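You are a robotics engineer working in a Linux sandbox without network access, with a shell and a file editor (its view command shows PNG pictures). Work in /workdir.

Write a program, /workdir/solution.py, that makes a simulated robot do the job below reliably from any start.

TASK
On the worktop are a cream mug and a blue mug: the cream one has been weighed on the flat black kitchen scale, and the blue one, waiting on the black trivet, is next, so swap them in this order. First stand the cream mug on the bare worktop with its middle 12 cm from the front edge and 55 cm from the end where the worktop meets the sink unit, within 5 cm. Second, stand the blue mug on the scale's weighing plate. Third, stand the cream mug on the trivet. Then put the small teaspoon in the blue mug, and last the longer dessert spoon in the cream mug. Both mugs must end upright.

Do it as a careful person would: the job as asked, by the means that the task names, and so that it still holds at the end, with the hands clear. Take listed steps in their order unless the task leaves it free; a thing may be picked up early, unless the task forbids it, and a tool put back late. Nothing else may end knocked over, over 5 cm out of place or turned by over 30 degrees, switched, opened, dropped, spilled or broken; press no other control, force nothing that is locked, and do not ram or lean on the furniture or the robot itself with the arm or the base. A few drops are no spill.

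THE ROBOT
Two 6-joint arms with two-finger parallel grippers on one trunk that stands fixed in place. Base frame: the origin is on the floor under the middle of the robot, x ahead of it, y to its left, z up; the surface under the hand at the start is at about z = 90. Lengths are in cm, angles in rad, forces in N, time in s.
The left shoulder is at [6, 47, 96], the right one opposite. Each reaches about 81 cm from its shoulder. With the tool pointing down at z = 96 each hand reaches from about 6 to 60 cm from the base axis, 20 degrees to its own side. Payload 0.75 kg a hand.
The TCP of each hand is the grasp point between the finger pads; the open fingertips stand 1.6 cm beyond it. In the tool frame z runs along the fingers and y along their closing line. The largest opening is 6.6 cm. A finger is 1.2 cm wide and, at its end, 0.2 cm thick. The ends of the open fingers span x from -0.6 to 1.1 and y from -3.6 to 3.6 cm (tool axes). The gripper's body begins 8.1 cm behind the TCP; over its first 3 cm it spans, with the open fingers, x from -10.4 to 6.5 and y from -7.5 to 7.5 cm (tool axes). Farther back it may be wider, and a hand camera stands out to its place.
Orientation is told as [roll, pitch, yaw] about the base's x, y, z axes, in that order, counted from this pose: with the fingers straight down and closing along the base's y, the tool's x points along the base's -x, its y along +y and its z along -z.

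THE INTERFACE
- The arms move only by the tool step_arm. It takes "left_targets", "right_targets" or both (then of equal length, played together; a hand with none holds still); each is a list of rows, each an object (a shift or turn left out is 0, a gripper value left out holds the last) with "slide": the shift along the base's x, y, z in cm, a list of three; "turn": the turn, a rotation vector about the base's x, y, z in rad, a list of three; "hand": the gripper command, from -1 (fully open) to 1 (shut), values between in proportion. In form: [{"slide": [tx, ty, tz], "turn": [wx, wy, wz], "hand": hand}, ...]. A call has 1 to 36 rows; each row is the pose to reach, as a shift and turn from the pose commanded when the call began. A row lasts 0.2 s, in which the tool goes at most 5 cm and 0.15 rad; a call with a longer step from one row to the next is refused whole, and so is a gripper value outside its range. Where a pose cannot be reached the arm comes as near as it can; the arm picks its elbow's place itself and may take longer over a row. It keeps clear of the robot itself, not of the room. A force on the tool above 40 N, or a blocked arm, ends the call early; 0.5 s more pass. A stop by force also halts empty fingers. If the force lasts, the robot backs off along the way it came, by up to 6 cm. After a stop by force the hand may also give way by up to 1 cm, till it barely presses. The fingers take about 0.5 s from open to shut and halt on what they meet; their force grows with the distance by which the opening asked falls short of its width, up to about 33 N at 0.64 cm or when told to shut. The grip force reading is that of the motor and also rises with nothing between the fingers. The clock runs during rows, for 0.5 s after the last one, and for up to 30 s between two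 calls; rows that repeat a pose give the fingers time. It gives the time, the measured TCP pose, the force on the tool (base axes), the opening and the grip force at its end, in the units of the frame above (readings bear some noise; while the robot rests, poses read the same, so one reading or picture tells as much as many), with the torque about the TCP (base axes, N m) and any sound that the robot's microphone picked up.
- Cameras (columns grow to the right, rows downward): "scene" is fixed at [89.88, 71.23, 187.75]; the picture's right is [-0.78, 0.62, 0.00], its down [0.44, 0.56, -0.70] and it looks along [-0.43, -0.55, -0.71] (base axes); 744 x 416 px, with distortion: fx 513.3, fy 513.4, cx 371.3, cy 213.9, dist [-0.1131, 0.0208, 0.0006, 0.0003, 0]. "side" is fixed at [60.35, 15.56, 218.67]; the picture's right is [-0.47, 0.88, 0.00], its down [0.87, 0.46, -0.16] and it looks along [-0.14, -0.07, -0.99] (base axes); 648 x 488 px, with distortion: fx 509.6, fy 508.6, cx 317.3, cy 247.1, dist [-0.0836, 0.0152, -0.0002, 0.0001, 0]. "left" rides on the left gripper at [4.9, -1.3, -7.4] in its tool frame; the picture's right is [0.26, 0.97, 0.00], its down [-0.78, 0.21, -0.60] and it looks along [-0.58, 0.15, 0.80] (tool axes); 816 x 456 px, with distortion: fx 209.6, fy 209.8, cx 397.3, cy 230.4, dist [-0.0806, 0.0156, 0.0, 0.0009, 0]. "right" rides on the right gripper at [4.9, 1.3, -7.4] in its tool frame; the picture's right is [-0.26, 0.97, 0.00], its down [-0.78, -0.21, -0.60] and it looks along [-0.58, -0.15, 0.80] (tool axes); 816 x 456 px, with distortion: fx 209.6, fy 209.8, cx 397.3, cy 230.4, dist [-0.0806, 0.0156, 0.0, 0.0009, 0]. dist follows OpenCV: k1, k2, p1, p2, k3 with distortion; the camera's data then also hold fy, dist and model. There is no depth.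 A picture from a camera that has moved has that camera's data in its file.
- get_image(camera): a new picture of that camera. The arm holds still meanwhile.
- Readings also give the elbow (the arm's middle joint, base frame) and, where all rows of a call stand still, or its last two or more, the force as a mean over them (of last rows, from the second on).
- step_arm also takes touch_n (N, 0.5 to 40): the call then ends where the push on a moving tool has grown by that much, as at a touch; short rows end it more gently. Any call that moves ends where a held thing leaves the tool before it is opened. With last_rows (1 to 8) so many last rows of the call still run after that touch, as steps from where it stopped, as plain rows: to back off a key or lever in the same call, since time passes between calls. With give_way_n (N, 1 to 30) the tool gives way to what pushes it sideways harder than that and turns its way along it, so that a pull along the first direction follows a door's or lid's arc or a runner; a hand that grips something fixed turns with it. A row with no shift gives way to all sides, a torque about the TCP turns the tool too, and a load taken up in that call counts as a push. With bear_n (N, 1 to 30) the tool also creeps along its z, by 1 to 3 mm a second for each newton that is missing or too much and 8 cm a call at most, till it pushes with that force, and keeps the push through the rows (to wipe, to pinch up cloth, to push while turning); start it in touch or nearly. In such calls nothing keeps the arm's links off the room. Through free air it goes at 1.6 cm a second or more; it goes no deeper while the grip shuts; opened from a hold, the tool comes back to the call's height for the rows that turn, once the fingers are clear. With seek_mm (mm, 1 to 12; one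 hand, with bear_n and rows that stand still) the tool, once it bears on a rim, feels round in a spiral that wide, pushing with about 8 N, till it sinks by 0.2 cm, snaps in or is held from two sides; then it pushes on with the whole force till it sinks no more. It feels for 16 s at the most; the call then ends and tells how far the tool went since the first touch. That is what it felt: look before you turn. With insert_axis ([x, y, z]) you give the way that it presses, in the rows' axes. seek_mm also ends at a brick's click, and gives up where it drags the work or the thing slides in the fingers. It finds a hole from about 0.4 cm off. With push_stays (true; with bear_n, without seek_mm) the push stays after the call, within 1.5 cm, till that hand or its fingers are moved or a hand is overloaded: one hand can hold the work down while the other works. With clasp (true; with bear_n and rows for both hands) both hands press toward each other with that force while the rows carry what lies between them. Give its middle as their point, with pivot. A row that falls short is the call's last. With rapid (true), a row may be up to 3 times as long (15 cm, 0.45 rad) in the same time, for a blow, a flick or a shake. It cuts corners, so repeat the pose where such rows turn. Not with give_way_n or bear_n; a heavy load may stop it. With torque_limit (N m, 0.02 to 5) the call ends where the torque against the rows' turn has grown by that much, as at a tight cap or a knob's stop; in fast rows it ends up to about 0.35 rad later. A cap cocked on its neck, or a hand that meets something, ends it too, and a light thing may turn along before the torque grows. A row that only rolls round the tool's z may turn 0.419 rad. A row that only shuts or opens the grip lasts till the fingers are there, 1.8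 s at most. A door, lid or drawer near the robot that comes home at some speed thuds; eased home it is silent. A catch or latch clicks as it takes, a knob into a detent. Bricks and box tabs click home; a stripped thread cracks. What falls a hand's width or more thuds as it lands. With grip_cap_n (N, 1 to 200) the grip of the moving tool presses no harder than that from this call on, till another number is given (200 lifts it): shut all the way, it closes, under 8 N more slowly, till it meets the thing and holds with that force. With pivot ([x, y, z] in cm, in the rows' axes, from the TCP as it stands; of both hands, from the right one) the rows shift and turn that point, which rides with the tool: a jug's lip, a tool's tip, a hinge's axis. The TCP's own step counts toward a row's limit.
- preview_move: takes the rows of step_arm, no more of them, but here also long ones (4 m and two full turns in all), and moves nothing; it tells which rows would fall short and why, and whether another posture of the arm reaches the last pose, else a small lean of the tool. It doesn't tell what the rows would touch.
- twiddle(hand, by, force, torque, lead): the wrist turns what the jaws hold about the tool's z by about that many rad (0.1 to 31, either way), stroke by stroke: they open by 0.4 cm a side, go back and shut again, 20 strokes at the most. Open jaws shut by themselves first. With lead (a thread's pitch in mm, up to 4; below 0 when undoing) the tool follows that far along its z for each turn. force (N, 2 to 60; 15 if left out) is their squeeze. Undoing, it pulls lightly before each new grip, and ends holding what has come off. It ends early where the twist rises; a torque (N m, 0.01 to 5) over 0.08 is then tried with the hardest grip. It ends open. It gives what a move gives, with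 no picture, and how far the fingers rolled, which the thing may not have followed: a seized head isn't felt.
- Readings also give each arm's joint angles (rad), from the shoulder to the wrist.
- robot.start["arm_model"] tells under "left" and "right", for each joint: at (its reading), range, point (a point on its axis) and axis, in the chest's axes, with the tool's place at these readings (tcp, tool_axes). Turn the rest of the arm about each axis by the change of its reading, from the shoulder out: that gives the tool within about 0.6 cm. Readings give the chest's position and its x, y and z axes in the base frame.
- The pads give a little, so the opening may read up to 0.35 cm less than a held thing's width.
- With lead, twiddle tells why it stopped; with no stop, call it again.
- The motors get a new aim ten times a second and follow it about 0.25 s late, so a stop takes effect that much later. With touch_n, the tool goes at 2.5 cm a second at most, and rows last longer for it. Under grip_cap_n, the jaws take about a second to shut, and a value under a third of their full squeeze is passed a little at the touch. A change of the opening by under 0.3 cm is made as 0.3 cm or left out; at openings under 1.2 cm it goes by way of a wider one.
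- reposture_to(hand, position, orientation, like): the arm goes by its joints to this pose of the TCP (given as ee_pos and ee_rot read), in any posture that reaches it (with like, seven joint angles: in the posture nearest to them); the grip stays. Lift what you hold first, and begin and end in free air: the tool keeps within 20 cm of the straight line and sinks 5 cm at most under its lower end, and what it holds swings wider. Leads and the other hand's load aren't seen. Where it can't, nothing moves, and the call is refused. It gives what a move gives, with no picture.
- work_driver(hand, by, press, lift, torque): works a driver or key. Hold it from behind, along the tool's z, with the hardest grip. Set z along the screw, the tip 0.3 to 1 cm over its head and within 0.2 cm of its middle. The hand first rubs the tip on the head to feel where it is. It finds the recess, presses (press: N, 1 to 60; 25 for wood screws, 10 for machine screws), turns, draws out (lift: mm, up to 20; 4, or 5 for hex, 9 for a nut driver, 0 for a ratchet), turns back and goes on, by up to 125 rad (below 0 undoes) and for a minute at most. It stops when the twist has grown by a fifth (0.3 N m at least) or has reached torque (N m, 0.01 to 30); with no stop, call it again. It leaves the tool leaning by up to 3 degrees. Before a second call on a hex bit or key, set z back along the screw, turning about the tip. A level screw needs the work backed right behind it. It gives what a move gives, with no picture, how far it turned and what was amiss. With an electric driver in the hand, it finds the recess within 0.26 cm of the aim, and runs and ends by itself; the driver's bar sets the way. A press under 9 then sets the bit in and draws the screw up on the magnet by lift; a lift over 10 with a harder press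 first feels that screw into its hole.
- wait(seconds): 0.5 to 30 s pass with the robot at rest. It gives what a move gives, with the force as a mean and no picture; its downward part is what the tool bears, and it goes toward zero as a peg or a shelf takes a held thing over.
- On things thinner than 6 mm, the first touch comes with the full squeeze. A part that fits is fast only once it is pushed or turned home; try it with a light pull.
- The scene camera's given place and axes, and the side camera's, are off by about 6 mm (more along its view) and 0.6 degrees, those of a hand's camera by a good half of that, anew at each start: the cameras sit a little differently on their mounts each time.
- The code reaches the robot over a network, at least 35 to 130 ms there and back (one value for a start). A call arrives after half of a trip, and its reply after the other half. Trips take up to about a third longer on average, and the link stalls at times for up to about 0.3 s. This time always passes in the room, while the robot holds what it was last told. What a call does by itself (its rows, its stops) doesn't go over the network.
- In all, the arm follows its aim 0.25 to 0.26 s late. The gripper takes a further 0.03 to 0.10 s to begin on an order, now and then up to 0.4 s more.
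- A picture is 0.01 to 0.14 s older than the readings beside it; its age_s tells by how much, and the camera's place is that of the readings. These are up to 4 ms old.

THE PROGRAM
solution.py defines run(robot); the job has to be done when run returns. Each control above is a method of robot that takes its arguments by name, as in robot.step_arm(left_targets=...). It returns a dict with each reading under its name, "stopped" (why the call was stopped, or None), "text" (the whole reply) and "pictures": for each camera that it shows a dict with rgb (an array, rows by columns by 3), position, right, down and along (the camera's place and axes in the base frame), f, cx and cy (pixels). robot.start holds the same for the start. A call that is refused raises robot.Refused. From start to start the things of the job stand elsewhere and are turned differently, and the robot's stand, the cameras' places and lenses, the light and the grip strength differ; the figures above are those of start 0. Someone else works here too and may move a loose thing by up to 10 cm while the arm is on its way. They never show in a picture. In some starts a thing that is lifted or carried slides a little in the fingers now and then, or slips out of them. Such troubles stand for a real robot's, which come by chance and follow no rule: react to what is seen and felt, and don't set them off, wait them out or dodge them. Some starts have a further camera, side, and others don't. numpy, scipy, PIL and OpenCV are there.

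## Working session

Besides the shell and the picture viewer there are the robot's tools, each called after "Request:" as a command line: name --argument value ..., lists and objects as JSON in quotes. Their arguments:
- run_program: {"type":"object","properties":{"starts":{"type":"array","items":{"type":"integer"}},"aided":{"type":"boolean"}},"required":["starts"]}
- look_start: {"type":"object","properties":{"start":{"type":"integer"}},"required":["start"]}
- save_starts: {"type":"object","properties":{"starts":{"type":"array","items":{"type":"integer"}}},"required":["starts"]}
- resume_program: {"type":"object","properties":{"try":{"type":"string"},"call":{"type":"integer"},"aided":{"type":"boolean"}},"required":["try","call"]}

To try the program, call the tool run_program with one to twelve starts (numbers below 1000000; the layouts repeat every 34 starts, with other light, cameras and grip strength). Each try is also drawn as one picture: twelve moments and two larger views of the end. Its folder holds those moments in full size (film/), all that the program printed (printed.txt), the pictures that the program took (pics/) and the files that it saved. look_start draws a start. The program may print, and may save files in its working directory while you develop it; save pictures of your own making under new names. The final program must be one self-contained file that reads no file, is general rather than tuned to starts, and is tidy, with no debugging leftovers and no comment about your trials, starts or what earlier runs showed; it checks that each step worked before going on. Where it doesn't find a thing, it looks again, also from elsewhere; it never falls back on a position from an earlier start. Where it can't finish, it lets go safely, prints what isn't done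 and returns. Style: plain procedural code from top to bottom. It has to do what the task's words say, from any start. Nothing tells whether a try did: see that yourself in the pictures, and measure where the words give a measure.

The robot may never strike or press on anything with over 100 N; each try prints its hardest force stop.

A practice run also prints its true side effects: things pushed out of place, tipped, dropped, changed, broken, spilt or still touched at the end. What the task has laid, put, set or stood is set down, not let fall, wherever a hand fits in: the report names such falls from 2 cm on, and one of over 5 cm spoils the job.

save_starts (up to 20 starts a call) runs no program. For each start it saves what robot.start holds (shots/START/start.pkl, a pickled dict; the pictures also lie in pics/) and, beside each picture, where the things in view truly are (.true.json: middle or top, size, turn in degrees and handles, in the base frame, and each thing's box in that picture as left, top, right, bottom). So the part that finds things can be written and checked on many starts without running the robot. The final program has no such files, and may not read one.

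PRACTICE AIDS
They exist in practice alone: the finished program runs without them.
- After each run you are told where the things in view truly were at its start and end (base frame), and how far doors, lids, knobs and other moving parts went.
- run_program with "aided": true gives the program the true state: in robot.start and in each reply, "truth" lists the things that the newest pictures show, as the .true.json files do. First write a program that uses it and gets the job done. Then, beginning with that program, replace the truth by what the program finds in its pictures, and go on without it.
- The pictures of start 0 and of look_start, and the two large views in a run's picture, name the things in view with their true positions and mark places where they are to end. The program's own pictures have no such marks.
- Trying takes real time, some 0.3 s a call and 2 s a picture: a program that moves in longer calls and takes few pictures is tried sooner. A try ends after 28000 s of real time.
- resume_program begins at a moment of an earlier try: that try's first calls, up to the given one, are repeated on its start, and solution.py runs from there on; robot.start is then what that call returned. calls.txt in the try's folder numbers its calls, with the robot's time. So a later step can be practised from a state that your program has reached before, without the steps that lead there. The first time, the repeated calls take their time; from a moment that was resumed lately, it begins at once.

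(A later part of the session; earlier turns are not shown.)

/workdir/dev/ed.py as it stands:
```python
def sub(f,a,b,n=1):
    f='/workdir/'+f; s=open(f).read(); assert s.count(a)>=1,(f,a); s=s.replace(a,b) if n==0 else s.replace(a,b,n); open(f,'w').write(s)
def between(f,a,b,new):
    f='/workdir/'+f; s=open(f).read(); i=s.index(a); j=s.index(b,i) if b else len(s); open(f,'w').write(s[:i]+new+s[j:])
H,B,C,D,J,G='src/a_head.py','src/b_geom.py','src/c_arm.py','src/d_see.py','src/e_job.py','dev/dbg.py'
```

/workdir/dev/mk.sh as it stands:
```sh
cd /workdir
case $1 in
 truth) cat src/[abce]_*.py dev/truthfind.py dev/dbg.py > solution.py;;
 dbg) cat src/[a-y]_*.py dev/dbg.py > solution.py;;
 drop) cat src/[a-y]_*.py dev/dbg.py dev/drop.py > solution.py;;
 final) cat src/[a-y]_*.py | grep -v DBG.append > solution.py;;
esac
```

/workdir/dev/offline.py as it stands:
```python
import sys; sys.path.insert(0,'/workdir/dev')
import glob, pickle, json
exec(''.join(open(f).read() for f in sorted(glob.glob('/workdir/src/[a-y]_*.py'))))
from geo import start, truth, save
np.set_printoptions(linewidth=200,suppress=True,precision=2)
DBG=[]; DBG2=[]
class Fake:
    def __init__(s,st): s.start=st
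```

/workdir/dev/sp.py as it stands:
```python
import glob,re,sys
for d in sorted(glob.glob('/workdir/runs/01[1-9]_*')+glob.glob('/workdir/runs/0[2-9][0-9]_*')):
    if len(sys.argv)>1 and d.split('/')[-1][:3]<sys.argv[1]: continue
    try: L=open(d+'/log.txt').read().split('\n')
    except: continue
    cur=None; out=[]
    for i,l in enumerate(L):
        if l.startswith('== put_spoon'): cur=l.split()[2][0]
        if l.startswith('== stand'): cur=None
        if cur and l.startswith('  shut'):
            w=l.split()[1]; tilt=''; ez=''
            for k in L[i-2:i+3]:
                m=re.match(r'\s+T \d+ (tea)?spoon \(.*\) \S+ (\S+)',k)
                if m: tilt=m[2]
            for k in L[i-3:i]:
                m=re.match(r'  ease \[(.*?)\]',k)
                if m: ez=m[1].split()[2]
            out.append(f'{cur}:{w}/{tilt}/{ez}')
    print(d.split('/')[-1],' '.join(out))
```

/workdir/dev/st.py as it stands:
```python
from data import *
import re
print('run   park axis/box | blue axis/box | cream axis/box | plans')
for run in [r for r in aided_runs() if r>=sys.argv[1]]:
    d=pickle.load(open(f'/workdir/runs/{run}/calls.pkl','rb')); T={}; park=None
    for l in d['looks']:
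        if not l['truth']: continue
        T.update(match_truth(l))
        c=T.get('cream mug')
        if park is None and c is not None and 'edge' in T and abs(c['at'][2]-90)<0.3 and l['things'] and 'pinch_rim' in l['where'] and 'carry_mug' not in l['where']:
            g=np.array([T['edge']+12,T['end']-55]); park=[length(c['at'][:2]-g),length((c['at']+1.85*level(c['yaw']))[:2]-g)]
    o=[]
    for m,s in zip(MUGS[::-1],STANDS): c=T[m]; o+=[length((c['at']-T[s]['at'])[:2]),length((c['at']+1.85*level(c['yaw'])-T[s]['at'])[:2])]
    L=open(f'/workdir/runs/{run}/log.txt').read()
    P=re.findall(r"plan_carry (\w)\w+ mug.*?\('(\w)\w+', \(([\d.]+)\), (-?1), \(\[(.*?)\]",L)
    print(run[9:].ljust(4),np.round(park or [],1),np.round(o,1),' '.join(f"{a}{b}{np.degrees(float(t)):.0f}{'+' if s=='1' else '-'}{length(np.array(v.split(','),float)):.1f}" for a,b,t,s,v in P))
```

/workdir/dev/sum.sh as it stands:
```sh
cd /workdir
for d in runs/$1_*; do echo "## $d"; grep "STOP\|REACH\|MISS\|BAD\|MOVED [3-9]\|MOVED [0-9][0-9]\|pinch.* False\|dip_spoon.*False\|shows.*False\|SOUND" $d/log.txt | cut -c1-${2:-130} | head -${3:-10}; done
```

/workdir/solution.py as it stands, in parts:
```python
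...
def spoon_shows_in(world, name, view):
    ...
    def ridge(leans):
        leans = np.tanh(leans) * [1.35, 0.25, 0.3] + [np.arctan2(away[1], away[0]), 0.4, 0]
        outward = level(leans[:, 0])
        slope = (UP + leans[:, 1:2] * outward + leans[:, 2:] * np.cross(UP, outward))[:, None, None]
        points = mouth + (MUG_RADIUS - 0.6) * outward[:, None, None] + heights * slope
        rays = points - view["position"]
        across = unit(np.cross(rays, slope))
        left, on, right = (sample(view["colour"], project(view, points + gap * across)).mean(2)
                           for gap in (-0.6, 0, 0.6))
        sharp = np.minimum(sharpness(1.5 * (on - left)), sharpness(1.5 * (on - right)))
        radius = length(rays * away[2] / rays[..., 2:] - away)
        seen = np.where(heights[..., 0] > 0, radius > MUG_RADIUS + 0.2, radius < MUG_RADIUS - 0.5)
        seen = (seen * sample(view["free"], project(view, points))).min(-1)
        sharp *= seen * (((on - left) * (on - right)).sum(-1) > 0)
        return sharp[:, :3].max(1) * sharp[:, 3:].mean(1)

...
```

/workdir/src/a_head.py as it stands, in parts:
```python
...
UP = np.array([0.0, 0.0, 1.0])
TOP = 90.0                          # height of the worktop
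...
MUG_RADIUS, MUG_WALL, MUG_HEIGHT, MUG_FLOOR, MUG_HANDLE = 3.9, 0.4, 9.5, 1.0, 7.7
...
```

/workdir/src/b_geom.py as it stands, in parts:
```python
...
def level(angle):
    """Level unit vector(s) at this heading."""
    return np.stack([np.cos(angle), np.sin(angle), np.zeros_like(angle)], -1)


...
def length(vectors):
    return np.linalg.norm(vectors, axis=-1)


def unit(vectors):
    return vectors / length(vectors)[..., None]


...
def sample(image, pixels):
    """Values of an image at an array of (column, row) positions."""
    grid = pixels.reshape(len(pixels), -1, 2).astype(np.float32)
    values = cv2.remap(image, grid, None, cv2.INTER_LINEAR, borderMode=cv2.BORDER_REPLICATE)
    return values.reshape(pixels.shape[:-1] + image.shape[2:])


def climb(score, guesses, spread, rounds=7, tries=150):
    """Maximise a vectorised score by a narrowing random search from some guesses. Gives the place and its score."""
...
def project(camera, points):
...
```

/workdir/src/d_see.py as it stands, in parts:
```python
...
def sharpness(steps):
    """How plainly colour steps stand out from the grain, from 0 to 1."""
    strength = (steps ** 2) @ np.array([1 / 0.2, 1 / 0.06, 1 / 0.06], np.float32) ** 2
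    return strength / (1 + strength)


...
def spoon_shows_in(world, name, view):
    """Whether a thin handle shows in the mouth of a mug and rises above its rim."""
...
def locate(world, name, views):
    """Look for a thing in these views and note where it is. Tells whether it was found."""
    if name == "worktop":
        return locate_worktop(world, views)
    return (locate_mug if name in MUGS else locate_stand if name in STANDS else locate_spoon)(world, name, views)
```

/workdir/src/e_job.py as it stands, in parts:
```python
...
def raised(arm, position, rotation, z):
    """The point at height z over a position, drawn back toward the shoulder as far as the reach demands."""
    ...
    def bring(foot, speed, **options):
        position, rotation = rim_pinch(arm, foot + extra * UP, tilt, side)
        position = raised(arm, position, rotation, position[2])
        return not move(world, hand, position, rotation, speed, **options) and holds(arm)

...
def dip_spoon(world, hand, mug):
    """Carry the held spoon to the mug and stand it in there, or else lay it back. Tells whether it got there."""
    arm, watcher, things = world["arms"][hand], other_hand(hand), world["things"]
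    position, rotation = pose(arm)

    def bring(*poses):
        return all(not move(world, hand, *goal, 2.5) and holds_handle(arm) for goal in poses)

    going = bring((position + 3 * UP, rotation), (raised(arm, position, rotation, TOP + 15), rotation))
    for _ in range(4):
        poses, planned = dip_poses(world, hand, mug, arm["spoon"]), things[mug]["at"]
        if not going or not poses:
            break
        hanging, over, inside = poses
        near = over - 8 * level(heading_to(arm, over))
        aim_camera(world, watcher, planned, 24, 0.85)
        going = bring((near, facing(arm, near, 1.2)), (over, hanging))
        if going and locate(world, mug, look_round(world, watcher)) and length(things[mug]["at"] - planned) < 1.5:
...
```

```bash
cd /workdir/dev && cat > tmp_e.py <<'E'
from ed import *
between(D,'def spoon_shows_in(','def locate(','''def spoon_shows_in(world, name, view):
    """Whether a thin handle shows inside a mug, and goes on beyond its rim."""
    mouth = world["things"][name]["at"] + MUG_HEIGHT * UP
    away = mouth - view["position"]
    heights = np.r_[np.linspace(-5, -0.6, 12), np.linspace(0.7, 3.8, 12)].reshape(6, 4, 1)

    def ridge(leans):
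        leans = np.tanh(leans) * [GAP, 0.25, 0.3] + [np.arctan2(away[1], away[0]), 0.4, 0]
        outward = level(leans[:, 0])
        slope = (UP + leans[:, 1:2] * outward + leans[:, 2:] * np.cross(UP, outward))[:, None, None]
        points = mouth + (MUG_RADIUS - 0.6) * outward[:, None, None] + heights * slope
        rays = points - view["position"]
        across = unit(np.cross(rays, slope))
        left, on, right = (sample(view["colour"], project(view, points + gap * across)).mean(2)
                           for gap in (-0.6, 0, 0.6))
        sharp = np.minimum(sharpness(K1 * (on - left)), sharpness(K1 * (on - right)))
        radius = length(rays * away[2] / rays[..., 2:] - away)
        seen = np.where(heights[..., 0] > 0, radius > MUG_RADIUS + 0.2, radius < MUG_RADIUS - 0.5)
        seen = (seen * sample(view["free"], project(view, points))).min(-1)
        sharp *= seen * (((on - left) * (on - right)).sum(-1) > 0)
        return sharp[:, :3].max(1) * (sharp[:, 3:].mean(1) if NI == 1 else sharp[:, 3:].min(1))

    score = climb(ridge, np.outer(np.linspace(-2, 2, 80), [1, 0, 0]), [0.07, 0.7, 0.7], 4, 300)[1]
    DBG.append((name, 0, score))
    return score > 0.5


''')
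E
python tmp_e.py; for P in 1.35,1.5,0.5,1 1.35,1.5,0.5,2 1.9,1.5,0.5,1 1.9,1.5,0.5,2 1.35,1.1,0.5,2; do echo $P; P=$P python t_in4.py | sed 's/ [0-9]*:/ /g'; done; sed -i 's/\[:9 if/[:24 if/' t_in4.py; P=1.35,1.5,0.5,2 python t_in4.py | head -1
```

```text
1.35,1.5,0.5,1
in 183 >0.5: 166 110b=0.03 110b=0.04 110b=0.05 148b=0.06 13b=0.13 110b=0.15 250b=0.16 250b=0.18 148b=0.18
empty 124 >0.5: 1 145c=0.66 11c=0.37 18b=0.36 129c=0.28 111b=0.27
out 26 >0.5: 1 128c=0.59 108c=0.47 125b=0.41 108c=0.32 123c=0.25
1.35,1.5,0.5,2
in 183 >0.5: 163 110b=0.01 148b=0.02 250b=0.02 148b=0.03 110b=0.03 110b=0.03 148b=0.03 250b=0.04 250b=0.04
empty 124 >0.5: 1 145c=0.62 18b=0.24 111b=0.18 11c=0.18 124b=0.07
out 26 >0.5: 0 108c=0.11 128c=0.08 128c=0.07 128c=0.06 123c=0.04
1.9,1.5,0.5,1
in 183 >0.5: 168 110b=0.03 110b=0.05 110b=0.12 148b=0.15 250b=0.16 110b=0.18 250b=0.18 148b=0.19 250b=0.19
empty 124 >0.5: 1 145c=0.65 11c=0.47 265c=0.36 18b=0.35 129c=0.33
out 26 >0.5: 0 128c=0.50 108c=0.46 123c=0.42 123c=0.41 125b=0.36
1.9,1.5,0.5,2
in 183 >0.5: 163 110b=0.01 250b=0.02 110b=0.03 148b=0.03 110b=0.03 148b=0.03 13b=0.04 148b=0.04 250b=0.04
empty 124 >0.5: 0 18b=0.24 123b=0.06 127c=0.05 108c=0.05 13c=0.04
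out 26 >0.5: 0 128c=0.08 128c=0.08 128c=0.07 108c=0.04 123c=0.04
1.35,1.1,0.5,2
in 183 >0.5: 155 110b=0.00 148b=0.01 250b=0.01 148b=0.01 110b=0.01 148b=0.01 250b=0.02 110b=0.02 250b=0.02
empty 124 >0.5: 0 145c=0.46 18b=0.13 111b=0.09 11c=0.08 123b=0.03
out 26 >0.5: 0 108c=0.05 128c=0.04 128c=0.04 128c=0.03 123c=0.02
in 183 >0.5: 163 157:110b=0.01 437:148b=0.02 231:250b=0.02 433:148b=0.03 155:110b=0.03 153:110b=0.03 431:148b=0.03 232:250b=0.04 234:250b=0.04 22:13b=0.07 159:110b=0.09 54:22b=0.09 236:250b=0.10 20:13b=0.13 435:148b=0.13 52:22b=0.16 66:33c=0.44 174:111b=0.47 184:108c=0.47 43:18c=0.49 211:119c=0.51 403:265b=0.56 245:265b=0.59 412:142b=0.63
```

```bash
cd /workdir/dev && cat > tmp_e.py <<'E'
from ed import *
sub(D,'[GAP, 0.25, 0.3]','[1.6, 0.25, 0.3]')
sub(D,'sharpness(K1 * (on - left)), sharpness(K1 * (on - right))','sharpness(1.5 * (on - left)), sharpness(1.5 * (on - right))')
sub(D,'(sharp[:, 3:].mean(1) if NI == 1 else sharp[:, 3:].min(1))','sharp[:, 3:].min(1)')
sub(D,'''    DBG.append((name, 0, score))
    return score > 0.5''','''    DBG.append((name, 0, score))
    return score > 0.4''')
sub(J,'''    going = bring((position + 3 * UP, rotation), (raised(arm, position, rotation, TOP + 15), rotation))
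''','''    inboard = np.r_[max(position[0], world["edge"] + 11), position[1:]]
    going = bring((position + 3 * UP, rotation), (raised(arm, inboard, rotation, TOP + 15), rotation))
''')
E
python tmp_e.py; sed -i 's/>0.5/>0.4/g; s/\[:24 if/[:9 if/' t_in4.py; P=1,1,1,1 python t_in4.py | sed 's/ [0-9]*:/ /g'; cd ..; sh dev/mk.sh dbg; python dev/sp.py 025 | head -12; cd dev; python sp.py 024 | head -12
```

```text
in 183 >0.4: 167 110b=0.01 148b=0.02 250b=0.02 148b=0.02 110b=0.03 110b=0.03 148b=0.03 250b=0.03 250b=0.04
empty 124 >0.4: 1 145c=0.63 18b=0.24 11c=0.18 18c=0.05 127c=0.05
out 26 >0.4: 0 108c=0.10 128c=0.08 128c=0.06 128c=0.06 123c=0.04
025_start140 t:0.8/1/0. d:0.8/0/0.
025_start141 t:0.81/0/0.04 d:0.81/2/0.07
025_start142 t:0.78/9/0. d:0.8/1/-0.03
025_start143 t:0.82/7/0. d:0.8/2/0.
025_start144 t:0.8/5/0.03 d:0.8/2/0.
025_start145 t:0.82/2/0. d:0.14/17/0. d:0.79/16/0.05
025_start146 t:0.81/0/0. d:0.81/2/-0.
025_start147 t:0.81/3/0. d:0.78/0/0.
025_start148 t:0.81/8/0. d:0.79/0/0.
025_start149 t:0.82/1/0. d:0.82/0/0.
025_start150 t:0.81/2/0. d:0.81/0/-0.
025_start151 t:0.81/6/0. d:0.8/1/-0.
024_start128 t:0.82/3/0. d:0.78/1/0.06
024_start130 t:0.81/4/0. d:0.81/0/0.02
024_start131 t:0.8/0/0. d:0.81/1/-0.05
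024_start132 t:0.81/4/0.01 d:0.81/1/-0.
024_start133 t:0.79/3/0. d:0.79/2/0.
024_start134 t:0.83/0/0. d:0.8/2/-0.
024_start135 t:0.0//0. t:0.78/15/-0.03 d:0.78/0/0.
024_start136 t:0.8/2/0. d:0.8/2/0.
024_start137 t:0.8/1/0. d:0.81/2/-0.
024_start138 t:0.0//0. t:0.82/1/0.08 d:0.78/1/0.03
024_start139 t:0.84/6/0. d:0.84/2/-0.05
024_start265 t:0.81/0/-0. d:0.81/2/0. d:0.81/2/0.
```

Request:
run_program --starts '[145,152,153,154,155,156,157,158,159,160,161,162]' --aided true

```text
start 145: the program ran to its end; ended at 347 s after 208 calls; force stops 1, the hardest at 40 N; side effects: none; picture: runs/026_start145/film.png
truly, at the start (base frame, cm): mug middle [49.8, 8.3, 96.5], turned -90.0 degrees; clear worktop end top [55.0, 14.0, 90.0], turned -90.0 degrees; mug middle [50.0, -9.7, 96.5], turned -90.0 degrees; kitchen scale pan top [49.8, 10.1, 91.8], turned -90.0 degrees; trivet top [50.0, -7.9, 91.8], turned -90.0 degrees; teaspoon middle [25.9, 17.9, 90.7], turned 86.0 degrees; spoon middle [29.4, -33.1, 90.9], turned 34.0 degrees
truly, at the end (base frame, cm): mug middle [49.6, -8.5, 96.5], turned -123.0 degrees; clear worktop end top [55.0, 14.0, 90.0], turned -90.0 degrees; mug middle [49.3, 8.0, 96.5], turned -67.0 degrees; kitchen scale pan top [49.8, 10.1, 91.8], turned -90.0 degrees; trivet top [50.0, -7.9, 91.8], turned -90.0 degrees; teaspoon middle [50.4, 8.1, 99.0], turned 136.0 degrees; spoon middle [52.5, -5.2, 100.1], turned -128.0 degrees; new carbon filter middle [63.0, -65.0, 90.3], its own corners [[45.1, -39.0, 90.4], [45.2, -91.2, 90.4], [80.9, -91.2, 90.4], [81.0, -38.9, 90.4]], 100% lying open; new grease filter middle [63.0, -65.0, 90.1], its own corners [[45.1, -39.0, 90.1], [45.2, -91.2, 90.1], [80.9, -91.2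, 90.1], [80.9, -38.9, 90.1]], 100% lying open
truly, parts that move: kitchen scale tare button slides from 0 (shut) to 2 (open) mm: -0 at the start, -0 to -0 on the way, -0 at the end; left pan cupboard door turns from 0 (shut) to 94 (open) degrees: 0 at the start, 0 to 0 on the way, 0 at the end; right pan cupboard door turns from 0 (shut) to 94 (open) degrees: 0 at the start, 0 to 0 on the way, 0 at the end

start 152: the program ran to its end; ended at 273 s after 162 calls; force stops 0; side effects: none; picture: runs/026_start152/film.png
truly, at the start (base frame, cm): mug middle [49.8, 8.1, 96.5], turned -90.0 degrees; clear worktop end top [55.0, 24.0, 90.0], turned -90.0 degrees; mug middle [50.0, -9.9, 96.5], turned -90.0 degrees; kitchen scale pan top [49.8, 9.9, 91.8], turned -90.0 degrees; trivet top [50.0, -8.1, 91.8], turned -90.0 degrees; teaspoon middle [38.1, 27.0, 90.7], turned -163.0 degrees; spoon middle [33.2, -31.1, 90.9], turned -169.0 degrees; kitchen scale tare button middle [39.4, 4.4, 91.9], slid to -0.0 (shut 0.0, open 0.2); kitchen scale middle [48.0, 9.9, 90.9], turned -90.0 degrees; new carbon filter middle [63.0, -55.0, 90.3], its own corners [[45.1, -29.0, 90.4], [45.2, -81.2, 90.4], [80.9, -81.2, 90.4], [81.0, -28.9, 90.4]], 100% lying open; top drawer unit drawer middle [45.7, -57.7, 77.8], slid to 0.0 (shut 0.0, open 47.5); new grease filter middle [63.0, -55.0, 90.1], its own corners [[45.1, -29.0, 90.1], [45.2, -81.2, 90.1], [80.9, -81.2, 90.1], [80.9, -28.9, 90.1]], 100% lying open; trivet middle [50.0, -8.1, 90.9], turned -90.0 degrees
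truly, at the end (base frame, cm): mug middle [49.7, -9.3, 96.5], turned -124.0 degrees; clear worktop end top [55.0, 24.0, 90.0], turned -90.0 degrees; mug middle [48.8, 6.2, 96.5], turned -73.0 degrees; kitchen scale pan top [49.8, 9.9, 91.8], turned -90.0 degrees; trivet top [50.0, -8.1, 91.8], turned -90.0 degrees; teaspoon middle [50.0, 6.2, 99.0], turned 136.0 degrees; spoon middle [52.9, -6.2, 100.1], turned -135.0 degrees; new carbon filter middle [63.0, -55.0, 90.3], its own corners [[45.1, -29.0, 90.4], [45.2, -81.2, 90.4], [80.9, -81.2, 90.4], [81.0, -28.9, 90.4]], 100% lying open; new grease filter middle [63.0, -55.0, 90.1], its own corners [[45.1, -29.0, 90.1], [45.2, -81.2, 90.1], [80.9, -81.2, 90.1], [80.9, -28.9, 90.1]], 100% lying open; top drawer unit drawer middle [45.7, -57.7, 77.8], slid to 0.0 (shut 0.0, open 47.5)
truly, parts that move: kitchen scale tare button slides from 0 (shut) to 2 (open) mm: -0 at the start, -0 to -0 on the way, -0 at the end; top drawer unit drawer slides from 0 (shut) to 475 (open) mm: 0 at the start, 0 to 0 on the way, 0 at the end; second drawer unit drawer slides from 0 (shut) to 475 (open) mm: 0 at the start, 0 to 0 on the way, 0 at the end

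start 153: the program ran to its end; ended at 206 s after 184 calls; force stops 0; side effects: mug tipped; picture: runs/026_start153/film.png
truly, at the start (base frame, cm): mug middle [49.8, 7.5, 96.5], turned -90.0 degrees; clear worktop end top [55.0, 24.0, 90.0], turned -90.0 degrees; mug middle [50.0, -10.5, 96.5], turned -90.0 degrees; kitchen scale pan top [49.8, 9.3, 91.8], turned -90.0 degrees; trivet top [50.0, -8.7, 91.8], turned -90.0 degrees; teaspoon middle [34.4, 27.0, 90.7], turned 14.0 degrees; spoon middle [29.0, -25.4, 90.9], turned -37.0 degrees; new carbon filter middle [63.0, -55.0, 90.3], its own corners [[45.1, -29.0, 90.4], [45.2, -81.2, 90.4], [80.9, -81.2, 90.4], [81.0, -28.9, 90.4]], 100% lying open; top drawer unit drawer middle [45.7, -57.7, 77.8], slid to 0.0 (shut 0.0, open 47.5); new grease filter middle [63.0, -55.0, 90.1], its own corners [[45.1, -29.0, 90.1], [45.2, -81.2, 90.1], [80.9, -81.2, 90.1], [80.9, -28.9, 90.1]], 100% lying open
truly, at the end (base frame, cm): mug middle [37.9, -9.4, 93.8], turned -120.0 degrees; clear worktop end top [55.0, 24.0, 90.0], turned -90.0 degrees; mug middle [47.8, 4.2, 96.5], turned -84.0 degrees; kitchen scale pan top [49.8, 9.3, 91.8], turned -90.0 degrees; trivet top [50.0, -8.7, 91.8], turned -90.0 degrees; teaspoon middle [34.4, 27.0, 90.7], turned 14.0 degrees; spoon middle [29.0, -25.4, 90.9], turned -37.0 degrees; new carbon filter middle [63.0, -55.0, 90.3], its own corners [[45.1, -29.0, 90.4], [45.2, -81.2, 90.4], [80.9, -81.2, 90.4], [81.0, -28.9, 90.4]], 100% lying open; new grease filter middle [63.0, -55.0, 90.1], its own corners [[45.1, -29.0, 90.1], [45.2, -81.2, 90.1], [80.9, -81.2, 90.1], [80.9, -28.9, 90.1]], 100% lying open; top drawer unit drawer middle [45.7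, -57.7, 77.8], slid to 0.0 (shut 0.0, open 47.5)
truly, parts that move: top drawer unit drawer slides from 0 (shut) to 475 (open) mm: 0 at the start, 0 to 0 on the way, 0 at the end; kitchen scale tare button slides from 0 (shut) to 2 (open) mm: -0 at the start, -0 to -0 on the way, -0 at the end
Not done, as the cream mug cannot be found: standing the cream mug on the trivet; putting the teaspoon in the blue mug; putting the dessert spoon in the cream mug; checking that the mugs still stand right

start 154: the program ran to its end; ended at 265 s after 150 calls; force stops 0; side effects: none; picture: runs/026_start154/film.png
truly, at the start (base frame, cm): mug middle [49.8, 8.5, 96.5], turned -90.0 degrees; clear worktop end top [55.0, 24.0, 90.0], turned -90.0 degrees; mug middle [50.0, -9.5, 96.5], turned -90.0 degrees; kitchen scale pan top [49.8, 10.3, 91.8], turned -90.0 degrees; trivet top [50.0, -7.7, 91.8], turned -90.0 degrees; teaspoon middle [26.3, 25.1, 90.7], turned -105.0 degrees; spoon middle [33.5, -31.2, 90.9], turned 8.0 degrees; new carbon filter middle [63.0, -55.0, 90.3], its own corners [[45.1, -29.0, 90.4], [45.2, -81.2, 90.4], [80.9, -81.2, 90.4], [81.0, -28.9, 90.4]], 100% lying open; top drawer unit drawer middle [45.7, -57.7, 77.8], slid to 0.0 (shut 0.0, open 47.5); new grease filter middle [63.0, -55.0, 90.1], its own corners [[45.1, -29.0, 90.1], [45.2, -81.2, 90.1], [80.9, -81.2, 90.1], [80.9, -28.9, 90.1]], 100% lying open
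truly, at the end (base frame, cm): mug middle [49.4, -8.7, 96.5], turned -126.0 degrees; clear worktop end top [55.0, 24.0, 90.0], turned -90.0 degrees; mug middle [48.7, 7.3, 96.5], turned -74.0 degrees; kitchen scale pan top [49.8, 10.3, 91.8], turned -90.0 degrees; trivet top [50.0, -7.7, 91.8], turned -90.0 degrees; teaspoon middle [50.0, 7.2, 99.1], turned 139.0 degrees; spoon middle [52.2, -5.3, 100.1], turned -134.0 degrees; new carbon filter middle [63.0, -55.0, 90.3], its own corners [[45.1, -29.0, 90.4], [45.2, -81.2, 90.4], [80.9, -81.2, 90.4], [81.0, -28.9, 90.4]], 100% lying open; new grease filter middle [63.0, -55.0, 90.1], its own corners [[45.1, -29.0, 90.1], [45.2, -81.2, 90.1], [80.9, -81.2, 90.1], [80.9, -28.9, 90.1]], 100% lying open; top drawer unit drawer middle [45.7, -57.7, 77.8], slid to 0.0 (shut 0.0, open 47.5)
truly, parts that move: top drawer unit drawer slides from 0 (shut) to 475 (open) mm: 0 at the start, 0 to 0 on the way, 0 at the end; kitchen scale tare button slides from 0 (shut) to 2 (open) mm: -0 at the start, -0 to -0 on the way, -0 at the end

start 155: the program ran to its end; ended at 260 s after 153 calls; force stops 0; side effects: none; picture: runs/026_start155/film.png
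truly, at the start (base frame, cm): mug middle [49.8, 6.8, 96.5], turned -90.0 degrees; clear worktop end top [55.0, 14.0, 90.0], turned -90.0 degrees; mug middle [50.0, -11.2, 96.5], turned -90.0 degrees; kitchen scale pan top [49.8, 8.6, 91.8], turned -90.0 degrees; trivet top [50.0, -9.4, 91.8], turned -90.0 degrees; teaspoon middle [31.0, 21.2, 90.7], turned 73.0 degrees; spoon middle [31.0, -26.0, 90.9], turned -110.0 degrees
truly, at the end (base frame, cm): mug middle [49.9, -10.4, 96.5], turned -119.0 degrees; clear worktop end top [55.0, 14.0, 90.0], turned -90.0 degrees; mug middle [48.9, 5.4, 96.5], turned -75.0 degrees; kitchen scale pan top [49.8, 8.6, 91.8], turned -90.0 degrees; trivet top [50.0, -9.4, 91.8], turned -90.0 degrees; teaspoon middle [50.4, 5.8, 99.0], turned 137.0 degrees; spoon middle [52.9, -7.2, 100.0], turned -140.0 degrees; new carbon filter middle [63.0, -65.0, 90.3], its own corners [[45.1, -39.0, 90.4], [45.2, -91.2, 90.4], [80.9, -91.2, 90.4], [81.0, -38.9, 90.4]], 100% lying open; new grease filter middle [63.0, -65.0, 90.1], its own corners [[45.1, -39.0, 90.1], [45.2, -91.2, 90.1], [80.9, -91.2, 90.1], [80.9, -38.9, 90.1]], 100% lying open
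truly, parts that move: kitchen scale tare button slides from 0 (shut) to 2 (open) mm: -0 at the start, -0 to -0 on the way, -0 at the end

start 156: the program ran to its end; ended at 279 s after 224 calls; force stops 0; side effects: mug tipped; picture: runs/026_start156/film.png
truly, at the start (base frame, cm): mug middle [54.8, 8.4, 96.5], turned -90.0 degrees; clear worktop end top [60.0, 29.0, 90.0], turned -90.0 degrees; mug middle [55.0, -9.6, 96.5], turned -90.0 degrees; kitchen scale pan top [54.8, 10.2, 91.8], turned -90.0 degrees; trivet top [55.0, -7.8, 91.8], turned -90.0 degrees; teaspoon middle [35.7, 29.8, 90.7], turned 156.0 degrees; spoon middle [33.7, -25.2, 90.9], turned 59.0 degrees; top drawer unit drawer middle [50.7, -52.7, 77.8], slid to 0.0 (shut 0.0, open 47.5)
truly, at the end (base frame, cm): mug middle [36.9, 10.3, 93.6], turned -117.0 degrees; clear worktop end top [60.0, 29.0, 90.0], turned -90.0 degrees; mug middle [56.9, 9.3, 96.5], turned -32.0 degrees; kitchen scale pan top [54.8, 10.2, 91.8], turned -90.0 degrees; trivet top [55.0, -7.8, 91.8], turned -90.0 degrees; teaspoon middle [35.7, 29.8, 90.7], turned 156.0 degrees; spoon middle [33.7, -25.2, 90.9], turned 59.0 degrees; top drawer unit drawer middle [50.7, -52.7, 77.8], slid to 0.0 (shut 0.0, open 47.5); new carbon filter middle [68.0, -50.0, 90.3], its own corners [[50.1, -24.0, 90.4], [50.2, -76.2, 90.4], [85.9, -76.2, 90.4], [86.0, -23.9, 90.4]], 100% lying open; new grease filter middle [68.0, -50.0, 90.1], its own corners [[50.1, -24.0, 90.1], [50.2, -76.2, 90.1], [85.9, -76.2, 90.1], [85.9, -23.9, 90.1]], 100% lying open
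truly, parts that move: top drawer unit drawer slides from 0 (shut) to 475 (open) mm: 0 at the start, 0 to 0 on the way, 0 at the end; kitchen scale tare button slides from 0 (shut) to 2 (open) mm: -0 at the start, -0 to -0 on the way, -0 at the end
Not done, as the cream mug cannot be found: standing the cream mug on the trivet; putting the teaspoon in the blue mug; putting the dessert spoon in the cream mug; checking that the mugs still stand right

start 157: the program ran to its end; ended at 274 s after 156 calls; force stops 0; side effects: none; picture: runs/026_start157/film.png
truly, at the start (base frame, cm): mug middle [49.8, 1.4, 96.5], turned -90.0 degrees; clear worktop end top [55.0, 9.0, 90.0], turned -90.0 degrees; mug middle [50.0, -16.6, 96.5], turned -90.0 degrees; kitchen scale pan top [49.8, 3.2, 91.8], turned -90.0 degrees; trivet top [50.0, -14.8, 91.8], turned -90.0 degrees; teaspoon middle [36.0, 18.8, 90.7], turned 42.0 degrees; spoon middle [34.0, -36.3, 90.9], turned 15.0 degrees; kitchen scale tare button middle [39.4, -2.3, 91.9], slid to -0.0 (shut 0.0, open 0.2); trivet middle [50.0, -14.8, 90.9], turned -90.0 degrees; kitchen scale middle [48.0, 3.2, 90.9], turned -90.0 degrees
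truly, at the end (base frame, cm): mug middle [50.1, -16.5, 96.5], turned -115.0 degrees; clear worktop end top [55.0, 9.0, 90.0], turned -90.0 degrees; mug middle [50.3, 1.4, 96.5], turned -71.0 degrees; kitchen scale pan top [49.8, 3.2, 91.8], turned -90.0 degrees; trivet top [50.0, -14.8, 91.8], turned -90.0 degrees; teaspoon middle [51.6, 1.5, 99.1], turned 137.0 degrees; spoon middle [53.1, -13.3, 100.1], turned -151.0 degrees; trivet middle [50.0, -14.8, 90.9], turned -90.0 degrees
truly, parts that move: kitchen scale tare button slides from 0 (shut) to 2 (open) mm: -0 at the start, -0 to -0 on the way, -0 at the end

start 158: the program ran to its end; ended at 258 s after 150 calls; force stops 0; side effects: none; picture: runs/026_start158/film.png
truly, at the start (base frame, cm): mug middle [54.8, -4.2, 96.5], turned -90.0 degrees; clear worktop end top [60.0, 14.0, 90.0], turned -90.0 degrees; mug middle [55.0, -22.2, 96.5], turned -90.0 degrees; kitchen scale pan top [54.8, -2.4, 91.8], turned -90.0 degrees; trivet top [55.0, -20.4, 91.8], turned -90.0 degrees; teaspoon middle [32.0, 20.3, 90.7], turned 55.0 degrees; spoon middle [32.3, -39.2, 90.9], turned 94.0 degrees; kitchen scale tare button middle [44.4, -7.9, 91.9], slid to -0.0 (shut 0.0, open 0.2); trivet middle [55.0, -20.4, 90.9], turned -90.0 degrees; kitchen scale middle [53.0, -2.4, 90.9], turned -90.0 degrees
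truly, at the end (base frame, cm): mug middle [55.3, -21.9, 96.5], turned -93.0 degrees; clear worktop end top [60.0, 14.0, 90.0], turned -90.0 degrees; mug middle [54.6, -4.5, 96.5], turned -77.0 degrees; kitchen scale pan top [54.8, -2.4, 91.8], turned -90.0 degrees; trivet top [55.0, -20.4, 91.8], turned -90.0 degrees; teaspoon middle [55.7, -4.7, 99.0], turned 137.0 degrees; spoon middle [57.8, -19.1, 100.1], turned -153.0 degrees; trivet middle [55.0, -20.4, 90.9], turned -90.0 degrees
truly, parts that move: kitchen scale tare button slides from 0 (shut) to 2 (open) mm: -0 at the start, -0 to -0 on the way, -0 at the end; top drawer unit drawer slides from 0 (shut) to 475 (open) mm: 0 at the start, 0 to 0 on the way, 0 at the end

start 159: the program ran to its end; ended at 256 s after 151 calls; force stops 0; side effects: none; picture: runs/026_start159/film.png
truly, at the start (base frame, cm): mug middle [49.8, 7.7, 96.5], turned -90.0 degrees; clear worktop end top [55.0, 14.0, 90.0], turned -90.0 degrees; mug middle [50.0, -10.3, 96.5], turned -90.0 degrees; kitchen scale pan top [49.8, 9.5, 91.8], turned -90.0 degrees; trivet top [50.0, -8.5, 91.8], turned -90.0 degrees; teaspoon middle [28.3, 27.4, 90.7], turned 134.0 degrees; spoon middle [30.8, -29.7, 90.9], turned -53.0 degrees; kitchen scale tare button middle [39.4, 4.0, 91.9], slid to -0.0 (shut 0.0, open 0.2); trivet middle [50.0, -8.5, 90.9], turned -90.0 degrees; kitchen scale middle [48.0, 9.5, 90.9], turned -90.0 degrees
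truly, at the end (base frame, cm): mug middle [50.5, -9.4, 96.5], turned -108.0 degrees; clear worktop end top [55.0, 14.0, 90.0], turned -90.0 degrees; mug middle [49.2, 6.3, 96.5], turned -67.0 degrees; kitchen scale pan top [49.8, 9.5, 91.8], turned -90.0 degrees; trivet top [50.0, -8.5, 91.8], turned -90.0 degrees; teaspoon middle [50.0, 6.2, 99.0], turned 134.0 degrees; spoon middle [53.0, -6.5, 102.0], turned 42.0 degrees; new carbon filter middle [63.0, -65.0, 90.3], its own corners [[45.1, -39.0, 90.4], [45.2, -91.2, 90.4], [80.9, -91.2, 90.4], [81.0, -38.9, 90.4]], 100% lying open; new grease filter middle [63.0, -65.0, 90.1], its own corners [[45.1, -39.0, 90.1], [45.2, -91.2, 90.1], [80.9, -91.2, 90.1], [80.9, -38.9, 90.1]], 100% lying open
truly, parts that move: kitchen scale tare button slides from 0 (shut) to 2 (open) mm: -0 at the start, -0 to -0 on the way, -0 at the end

start 160: the program ran to its end; ended at 261 s after 153 calls; force stops 0; side effects: none; picture: runs/026_start160/film.png
truly, at the start (base frame, cm): mug middle [54.8, 6.4, 96.5], turned -90.0 degrees; clear worktop end top [60.0, 14.0, 90.0], turned -90.0 degrees; mug middle [55.0, -11.6, 96.5], turned -90.0 degrees; kitchen scale pan top [54.8, 8.2, 91.8], turned -90.0 degrees; trivet top [55.0, -9.8, 91.8], turned -90.0 degrees; teaspoon middle [34.7, 20.6, 90.7], turned -110.0 degrees; spoon middle [32.6, -28.0, 90.9], turned -80.0 degrees; kitchen scale tare button middle [44.4, 2.7, 91.9], slid to -0.0 (shut 0.0, open 0.2); trivet middle [55.0, -9.8, 90.9], turned -90.0 degrees
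truly, at the end (base frame, cm): mug middle [54.9, -11.1, 96.5], turned -110.0 degrees; clear worktop end top [60.0, 14.0, 90.0], turned -90.0 degrees; mug middle [53.7, 5.4, 96.5], turned -70.0 degrees; kitchen scale pan top [54.8, 8.2, 91.8], turned -90.0 degrees; trivet top [55.0, -9.8, 91.8], turned -90.0 degrees; teaspoon middle [55.1, 5.7, 99.0], turned 137.0 degrees; spoon middle [57.9, -8.2, 100.1], turned -142.0 degrees
truly, parts that move: kitchen scale tare button slides from 0 (shut) to 2 (open) mm: -0 at the start, -0 to -0 on the way, -0 at the end

start 161: the program ran to its end; ended at 265 s after 149 calls; force stops 0; side effects: none; picture: runs/026_start161/film.png
truly, at the start (base frame, cm): mug middle [49.8, 6.1, 96.5], turned -90.0 degrees; clear worktop end top [55.0, 14.0, 90.0], turned -90.0 degrees; mug middle [50.0, -11.9, 96.5], turned -90.0 degrees; kitchen scale pan top [49.8, 7.9, 91.8], turned -90.0 degrees; trivet top [50.0, -10.1, 91.8], turned -90.0 degrees; teaspoon middle [28.4, 5.9, 90.7], turned -18.0 degrees; spoon middle [35.5, -21.9, 90.9], turned 96.0 degrees
truly, at the end (base frame, cm): mug middle [49.4, -11.4, 96.5], turned -127.0 degrees; clear worktop end top [55.0, 14.0, 90.0], turned -90.0 degrees; mug middle [48.9, 4.6, 96.5], turned -72.0 degrees; kitchen scale pan top [49.8, 7.9, 91.8], turned -90.0 degrees; trivet top [50.0, -10.1, 91.8], turned -90.0 degrees; teaspoon middle [50.0, 4.4, 99.1], turned 133.0 degrees; spoon middle [52.7, -8.4, 100.1], turned -141.0 degrees; new carbon filter middle [63.0, -65.0, 90.3], its own corners [[45.1, -39.0, 90.4], [45.2, -91.2, 90.4], [80.9, -91.2, 90.4], [81.0, -38.9, 90.4]], 100% lying open; new grease filter middle [63.0, -65.0, 90.1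], its own corners [[45.1, -39.0, 90.1], [45.2, -91.2, 90.1], [80.9, -91.2, 90.1], [80.9, -38.9, 90.1]], 100% lying open
truly, parts that move: kitchen scale tare button slides from 0 (shut) to 2 (open) mm: -0 at the start, -0 to -0 on the way, -0 at the end; left pan cupboard door turns from 0 (shut) to 94 (open) degrees: 0 at the start, 0 to 0 on the way, 0 at the end; right pan cupboard door turns from 0 (shut) to 94 (open) degrees: 0 at the start, 0 to 0 on the way, 0 at the end

start 162: the program ran to its end; ended at 281 s after 162 calls; force stops 0; side effects: none; picture: runs/026_start162/film.png
truly, at the start (base frame, cm): mug middle [49.8, 9.1, 96.5], turned -90.0 degrees; clear worktop end top [55.0, 24.0, 90.0], turned -90.0 degrees; mug middle [50.0, -8.9, 96.5], turned -90.0 degrees; kitchen scale pan top [49.8, 10.9, 91.8], turned -90.0 degrees; trivet top [50.0, -7.1, 91.8], turned -90.0 degrees; teaspoon middle [28.0, 22.6, 90.7], turned -139.0 degrees; spoon middle [32.4, -27.4, 90.9], turned 22.0 degrees; new carbon filter middle [63.0, -55.0, 90.3], its own corners [[45.1, -29.0, 90.4], [45.2, -81.2, 90.4], [80.9, -81.2, 90.4], [81.0, -28.9, 90.4]], 100% lying open; top drawer unit drawer middle [45.7, -57.7, 77.8], slid to 0.0 (shut 0.0, open 47.5); new grease filter middle [63.0, -55.0, 90.1], its own corners [[45.1, -29.0, 90.1], [45.2, -81.2, 90.1], [80.9, -81.2, 90.1], [80.9, -28.9, 90.1]], 100% lying open
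truly, at the end (base frame, cm): mug middle [50.5, -7.8, 96.5], turned -104.0 degrees; clear worktop end top [55.0, 24.0, 90.0], turned -90.0 degrees; mug middle [49.5, 8.7, 96.5], turned -72.0 degrees; kitchen scale pan top [49.8, 10.9, 91.8], turned -90.0 degrees; trivet top [50.0, -7.1, 91.8], turned -90.0 degrees; teaspoon middle [50.9, 8.6, 99.2], turned 138.0 degrees; spoon middle [52.7, -4.0, 100.0], turned -133.0 degrees; new carbon filter middle [63.0, -55.0, 90.3], its own corners [[45.1, -29.0, 90.4], [45.2, -81.2, 90.4], [80.9, -81.2, 90.4], [81.0, -28.9, 90.4]], 100% lying open; new grease filter middle [63.0, -55.0, 90.1], its own corners [[45.1, -29.0, 90.1], [45.2, -81.2, 90.1], [80.9, -81.2, 90.1], [80.9, -28.9, 90.1]], 100% lying open; top drawer unit drawer middle [45.7, -57.7, 77.8], slid to 0.0 (shut 0.0, open 47.5)
truly, parts that move: top drawer unit drawer slides from 0 (shut) to 475 (open) mm: 0 at the start, 0 to 0 on the way, 0 at the end; kitchen scale tare button slides from 0 (shut) to 2 (open) mm: -0 at the start, -0 to -0 on the way, -0 at the end
```

```bash
cd /workdir && sh dev/sum.sh 026 140 6; cd dev; python st.py 026 | tail -30
```

```text
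## runs/026_start145
   STOP 43 stopped in row 3 (left hand): the force on the tool passed its limit at 40 N (the readings are from after the stop); the commande
   STOP 44 stopped in row 6 (left hand): the held thing left the tool; the commanded pose is now the measured one
 loc #52 blue mug ok lff [ 1.05  0.8  -0.  ] at [54.6 -6.4 91.8] -95 MOVED 4.9 err [ 0.  -0.5  0. ] -2 0.2s
 loc #78 cream mug MISS rff [0.38 0.29 0.  ] best [ 23.64 -17.8   90.  ] 0.3s
 -> pinch_handle left teaspoon False cpu 37
 loc #127 teaspoon ok l [ 0.77  1.   14.21] at [34.3 24.3 90. ] -94 MOVED 7.8 err [ 0.4 -0.2  0.1] -2 0.4s
## runs/026_start152
 -> pinch_handle right dessert spoon False cpu 37
 loc #128 dessert spoon ok r [ 1.36  0.73 19.08] at [ 21.1 -38.5  90. ] 6 MOVED 6.1 err [-0.1  0.1  0.6] -1 0.3s
## runs/026_start153
   STOP 43 stopped in row 9 (right hand): the held thing left the tool; the commanded pose is now the measured one
 loc #51 blue mug ok rff [1.18 0.84 0.  ] at [47.5  6.1 91.8] -80 MOVED 14.8 err [-0.1  0.1  0. ] 4 0.4s
   STOP 67 stopped in row 8 (right hand): the held thing left the tool; the commanded pose is now the measured one
 loc #75 cream mug MISS rff [0.42 0.49 0.  ] best [39.9  -7.69 90.  ] 0.4s
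 loc #81 cream mug MISS lff [0.44 0.52 0.  ] best [39.61 -9.52 90.  ] 0.3s
 loc #85 cream mug MISS lff [0.43 0.41 0.  ] best [38.38 -7.71 90.  ] 0.3s
## runs/026_start154
## runs/026_start155
## runs/026_start156
 loc #4 teaspoon MISS rlrlff [ 0.48  1.   12.5 ] best [27.35 61.16 26.82 48.67] 3.2s
 loc #7 teaspoon MISS r [ 0.15  0.   11.49] best [ 60.07 -17.88  48.78 -20.01] 0.7s
   STOP 108 stopped in row 5 (right hand): the held thing left the tool; the commanded pose is now the measured one
 loc #116 cream mug MISS rff [ 0.38  0.46 -0.  ] best [36.99  9.   90.  ] 0.2s
 loc #122 cream mug MISS lff [0.49 0.59 0.  ] best [37.23 11.67 90.  ] 0.3s
 loc #126 cream mug MISS lff [0.49 0.63 0.  ] best [37.08 11.51 90.  ] 0.3s
## runs/026_start157
## runs/026_start158
## runs/026_start159
 loc #55 cream mug MISS rff [0.57 0.57 0.  ] best [33.34 -5.18 90.  ] 0.3s
## runs/026_start160
 loc #56 cream mug MISS rff [0.55 0.52 0.  ] best [39.42 -5.34 90.  ] 0.3s
## runs/026_start161
## runs/026_start162
 loc #55 cream mug MISS rff [0.62 0.61 0.  ] best [31.44  5.42 90.  ] 0.3s
 loc #63 cream mug ok ff [0.72 0.35 0.  ] at [31.5  5.4 90. ] -140 err [0.1 0.3 0. ] -34 BAD 0.2s
 -> pinch_rim right cream mug False cpu 31
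run   park axis/box | blue axis/box | cream axis/box | plans
145  [0.2 1.8] [1.3 2.2 1.1 0.7] cl19+0.0 bl52+0.0 br52+3.4 cr25+0.0
152  [2.4 3. ] [2.5 3.8 0.8 1.2] cl19+0.0 br49+3.4 cr25+0.0
153  [2.2 3.1] [ 3.9  5.5 11.2 12.1] cl19+0.0 br46+2.9 cr19+0.0
154  [2.3 2.9] [2.  3.2 0.7 1.2] cl19+0.0 br52+3.4 cr25+0.0
155  [0.6 1.3] [2.  3.3 1.  1. ] cl19+0.0 br46+2.9 cr19+0.0
156  [2.6 3.3] [ 0.5  2.3 26.2 25.6] cl31+0.0 br31+26.4 bl31+0.0 cr37+0.0
157  [0.5 2.3] [0.1 1.9 0.9 1.7] cl31+0.0 br40+1.7 cr16+0.0
158  [3.3 1.8] [0.7 2.1 0.5 1.5] cr40+0.0 br37+1.1 cr16+0.0
159  [0.4 1.5] [2.  3.3 1.4 1. ] cl19+0.0 br49+3.4 cr25+0.0
160  [0.6 1.9] [2.  3.  0.7 1.3] cl34+0.0 br55+3.4 cr31+0.0
161  [0.5 2.2] [2.1 3.4 0.5 1.4] cl22+0.0 br46+2.9 cr19+0.0
162  [2.6 3.5] [1.  2.2 1.4 0.9] cl16+0.0 br49+3.4 cr22+0.0 cr22+0.0
```

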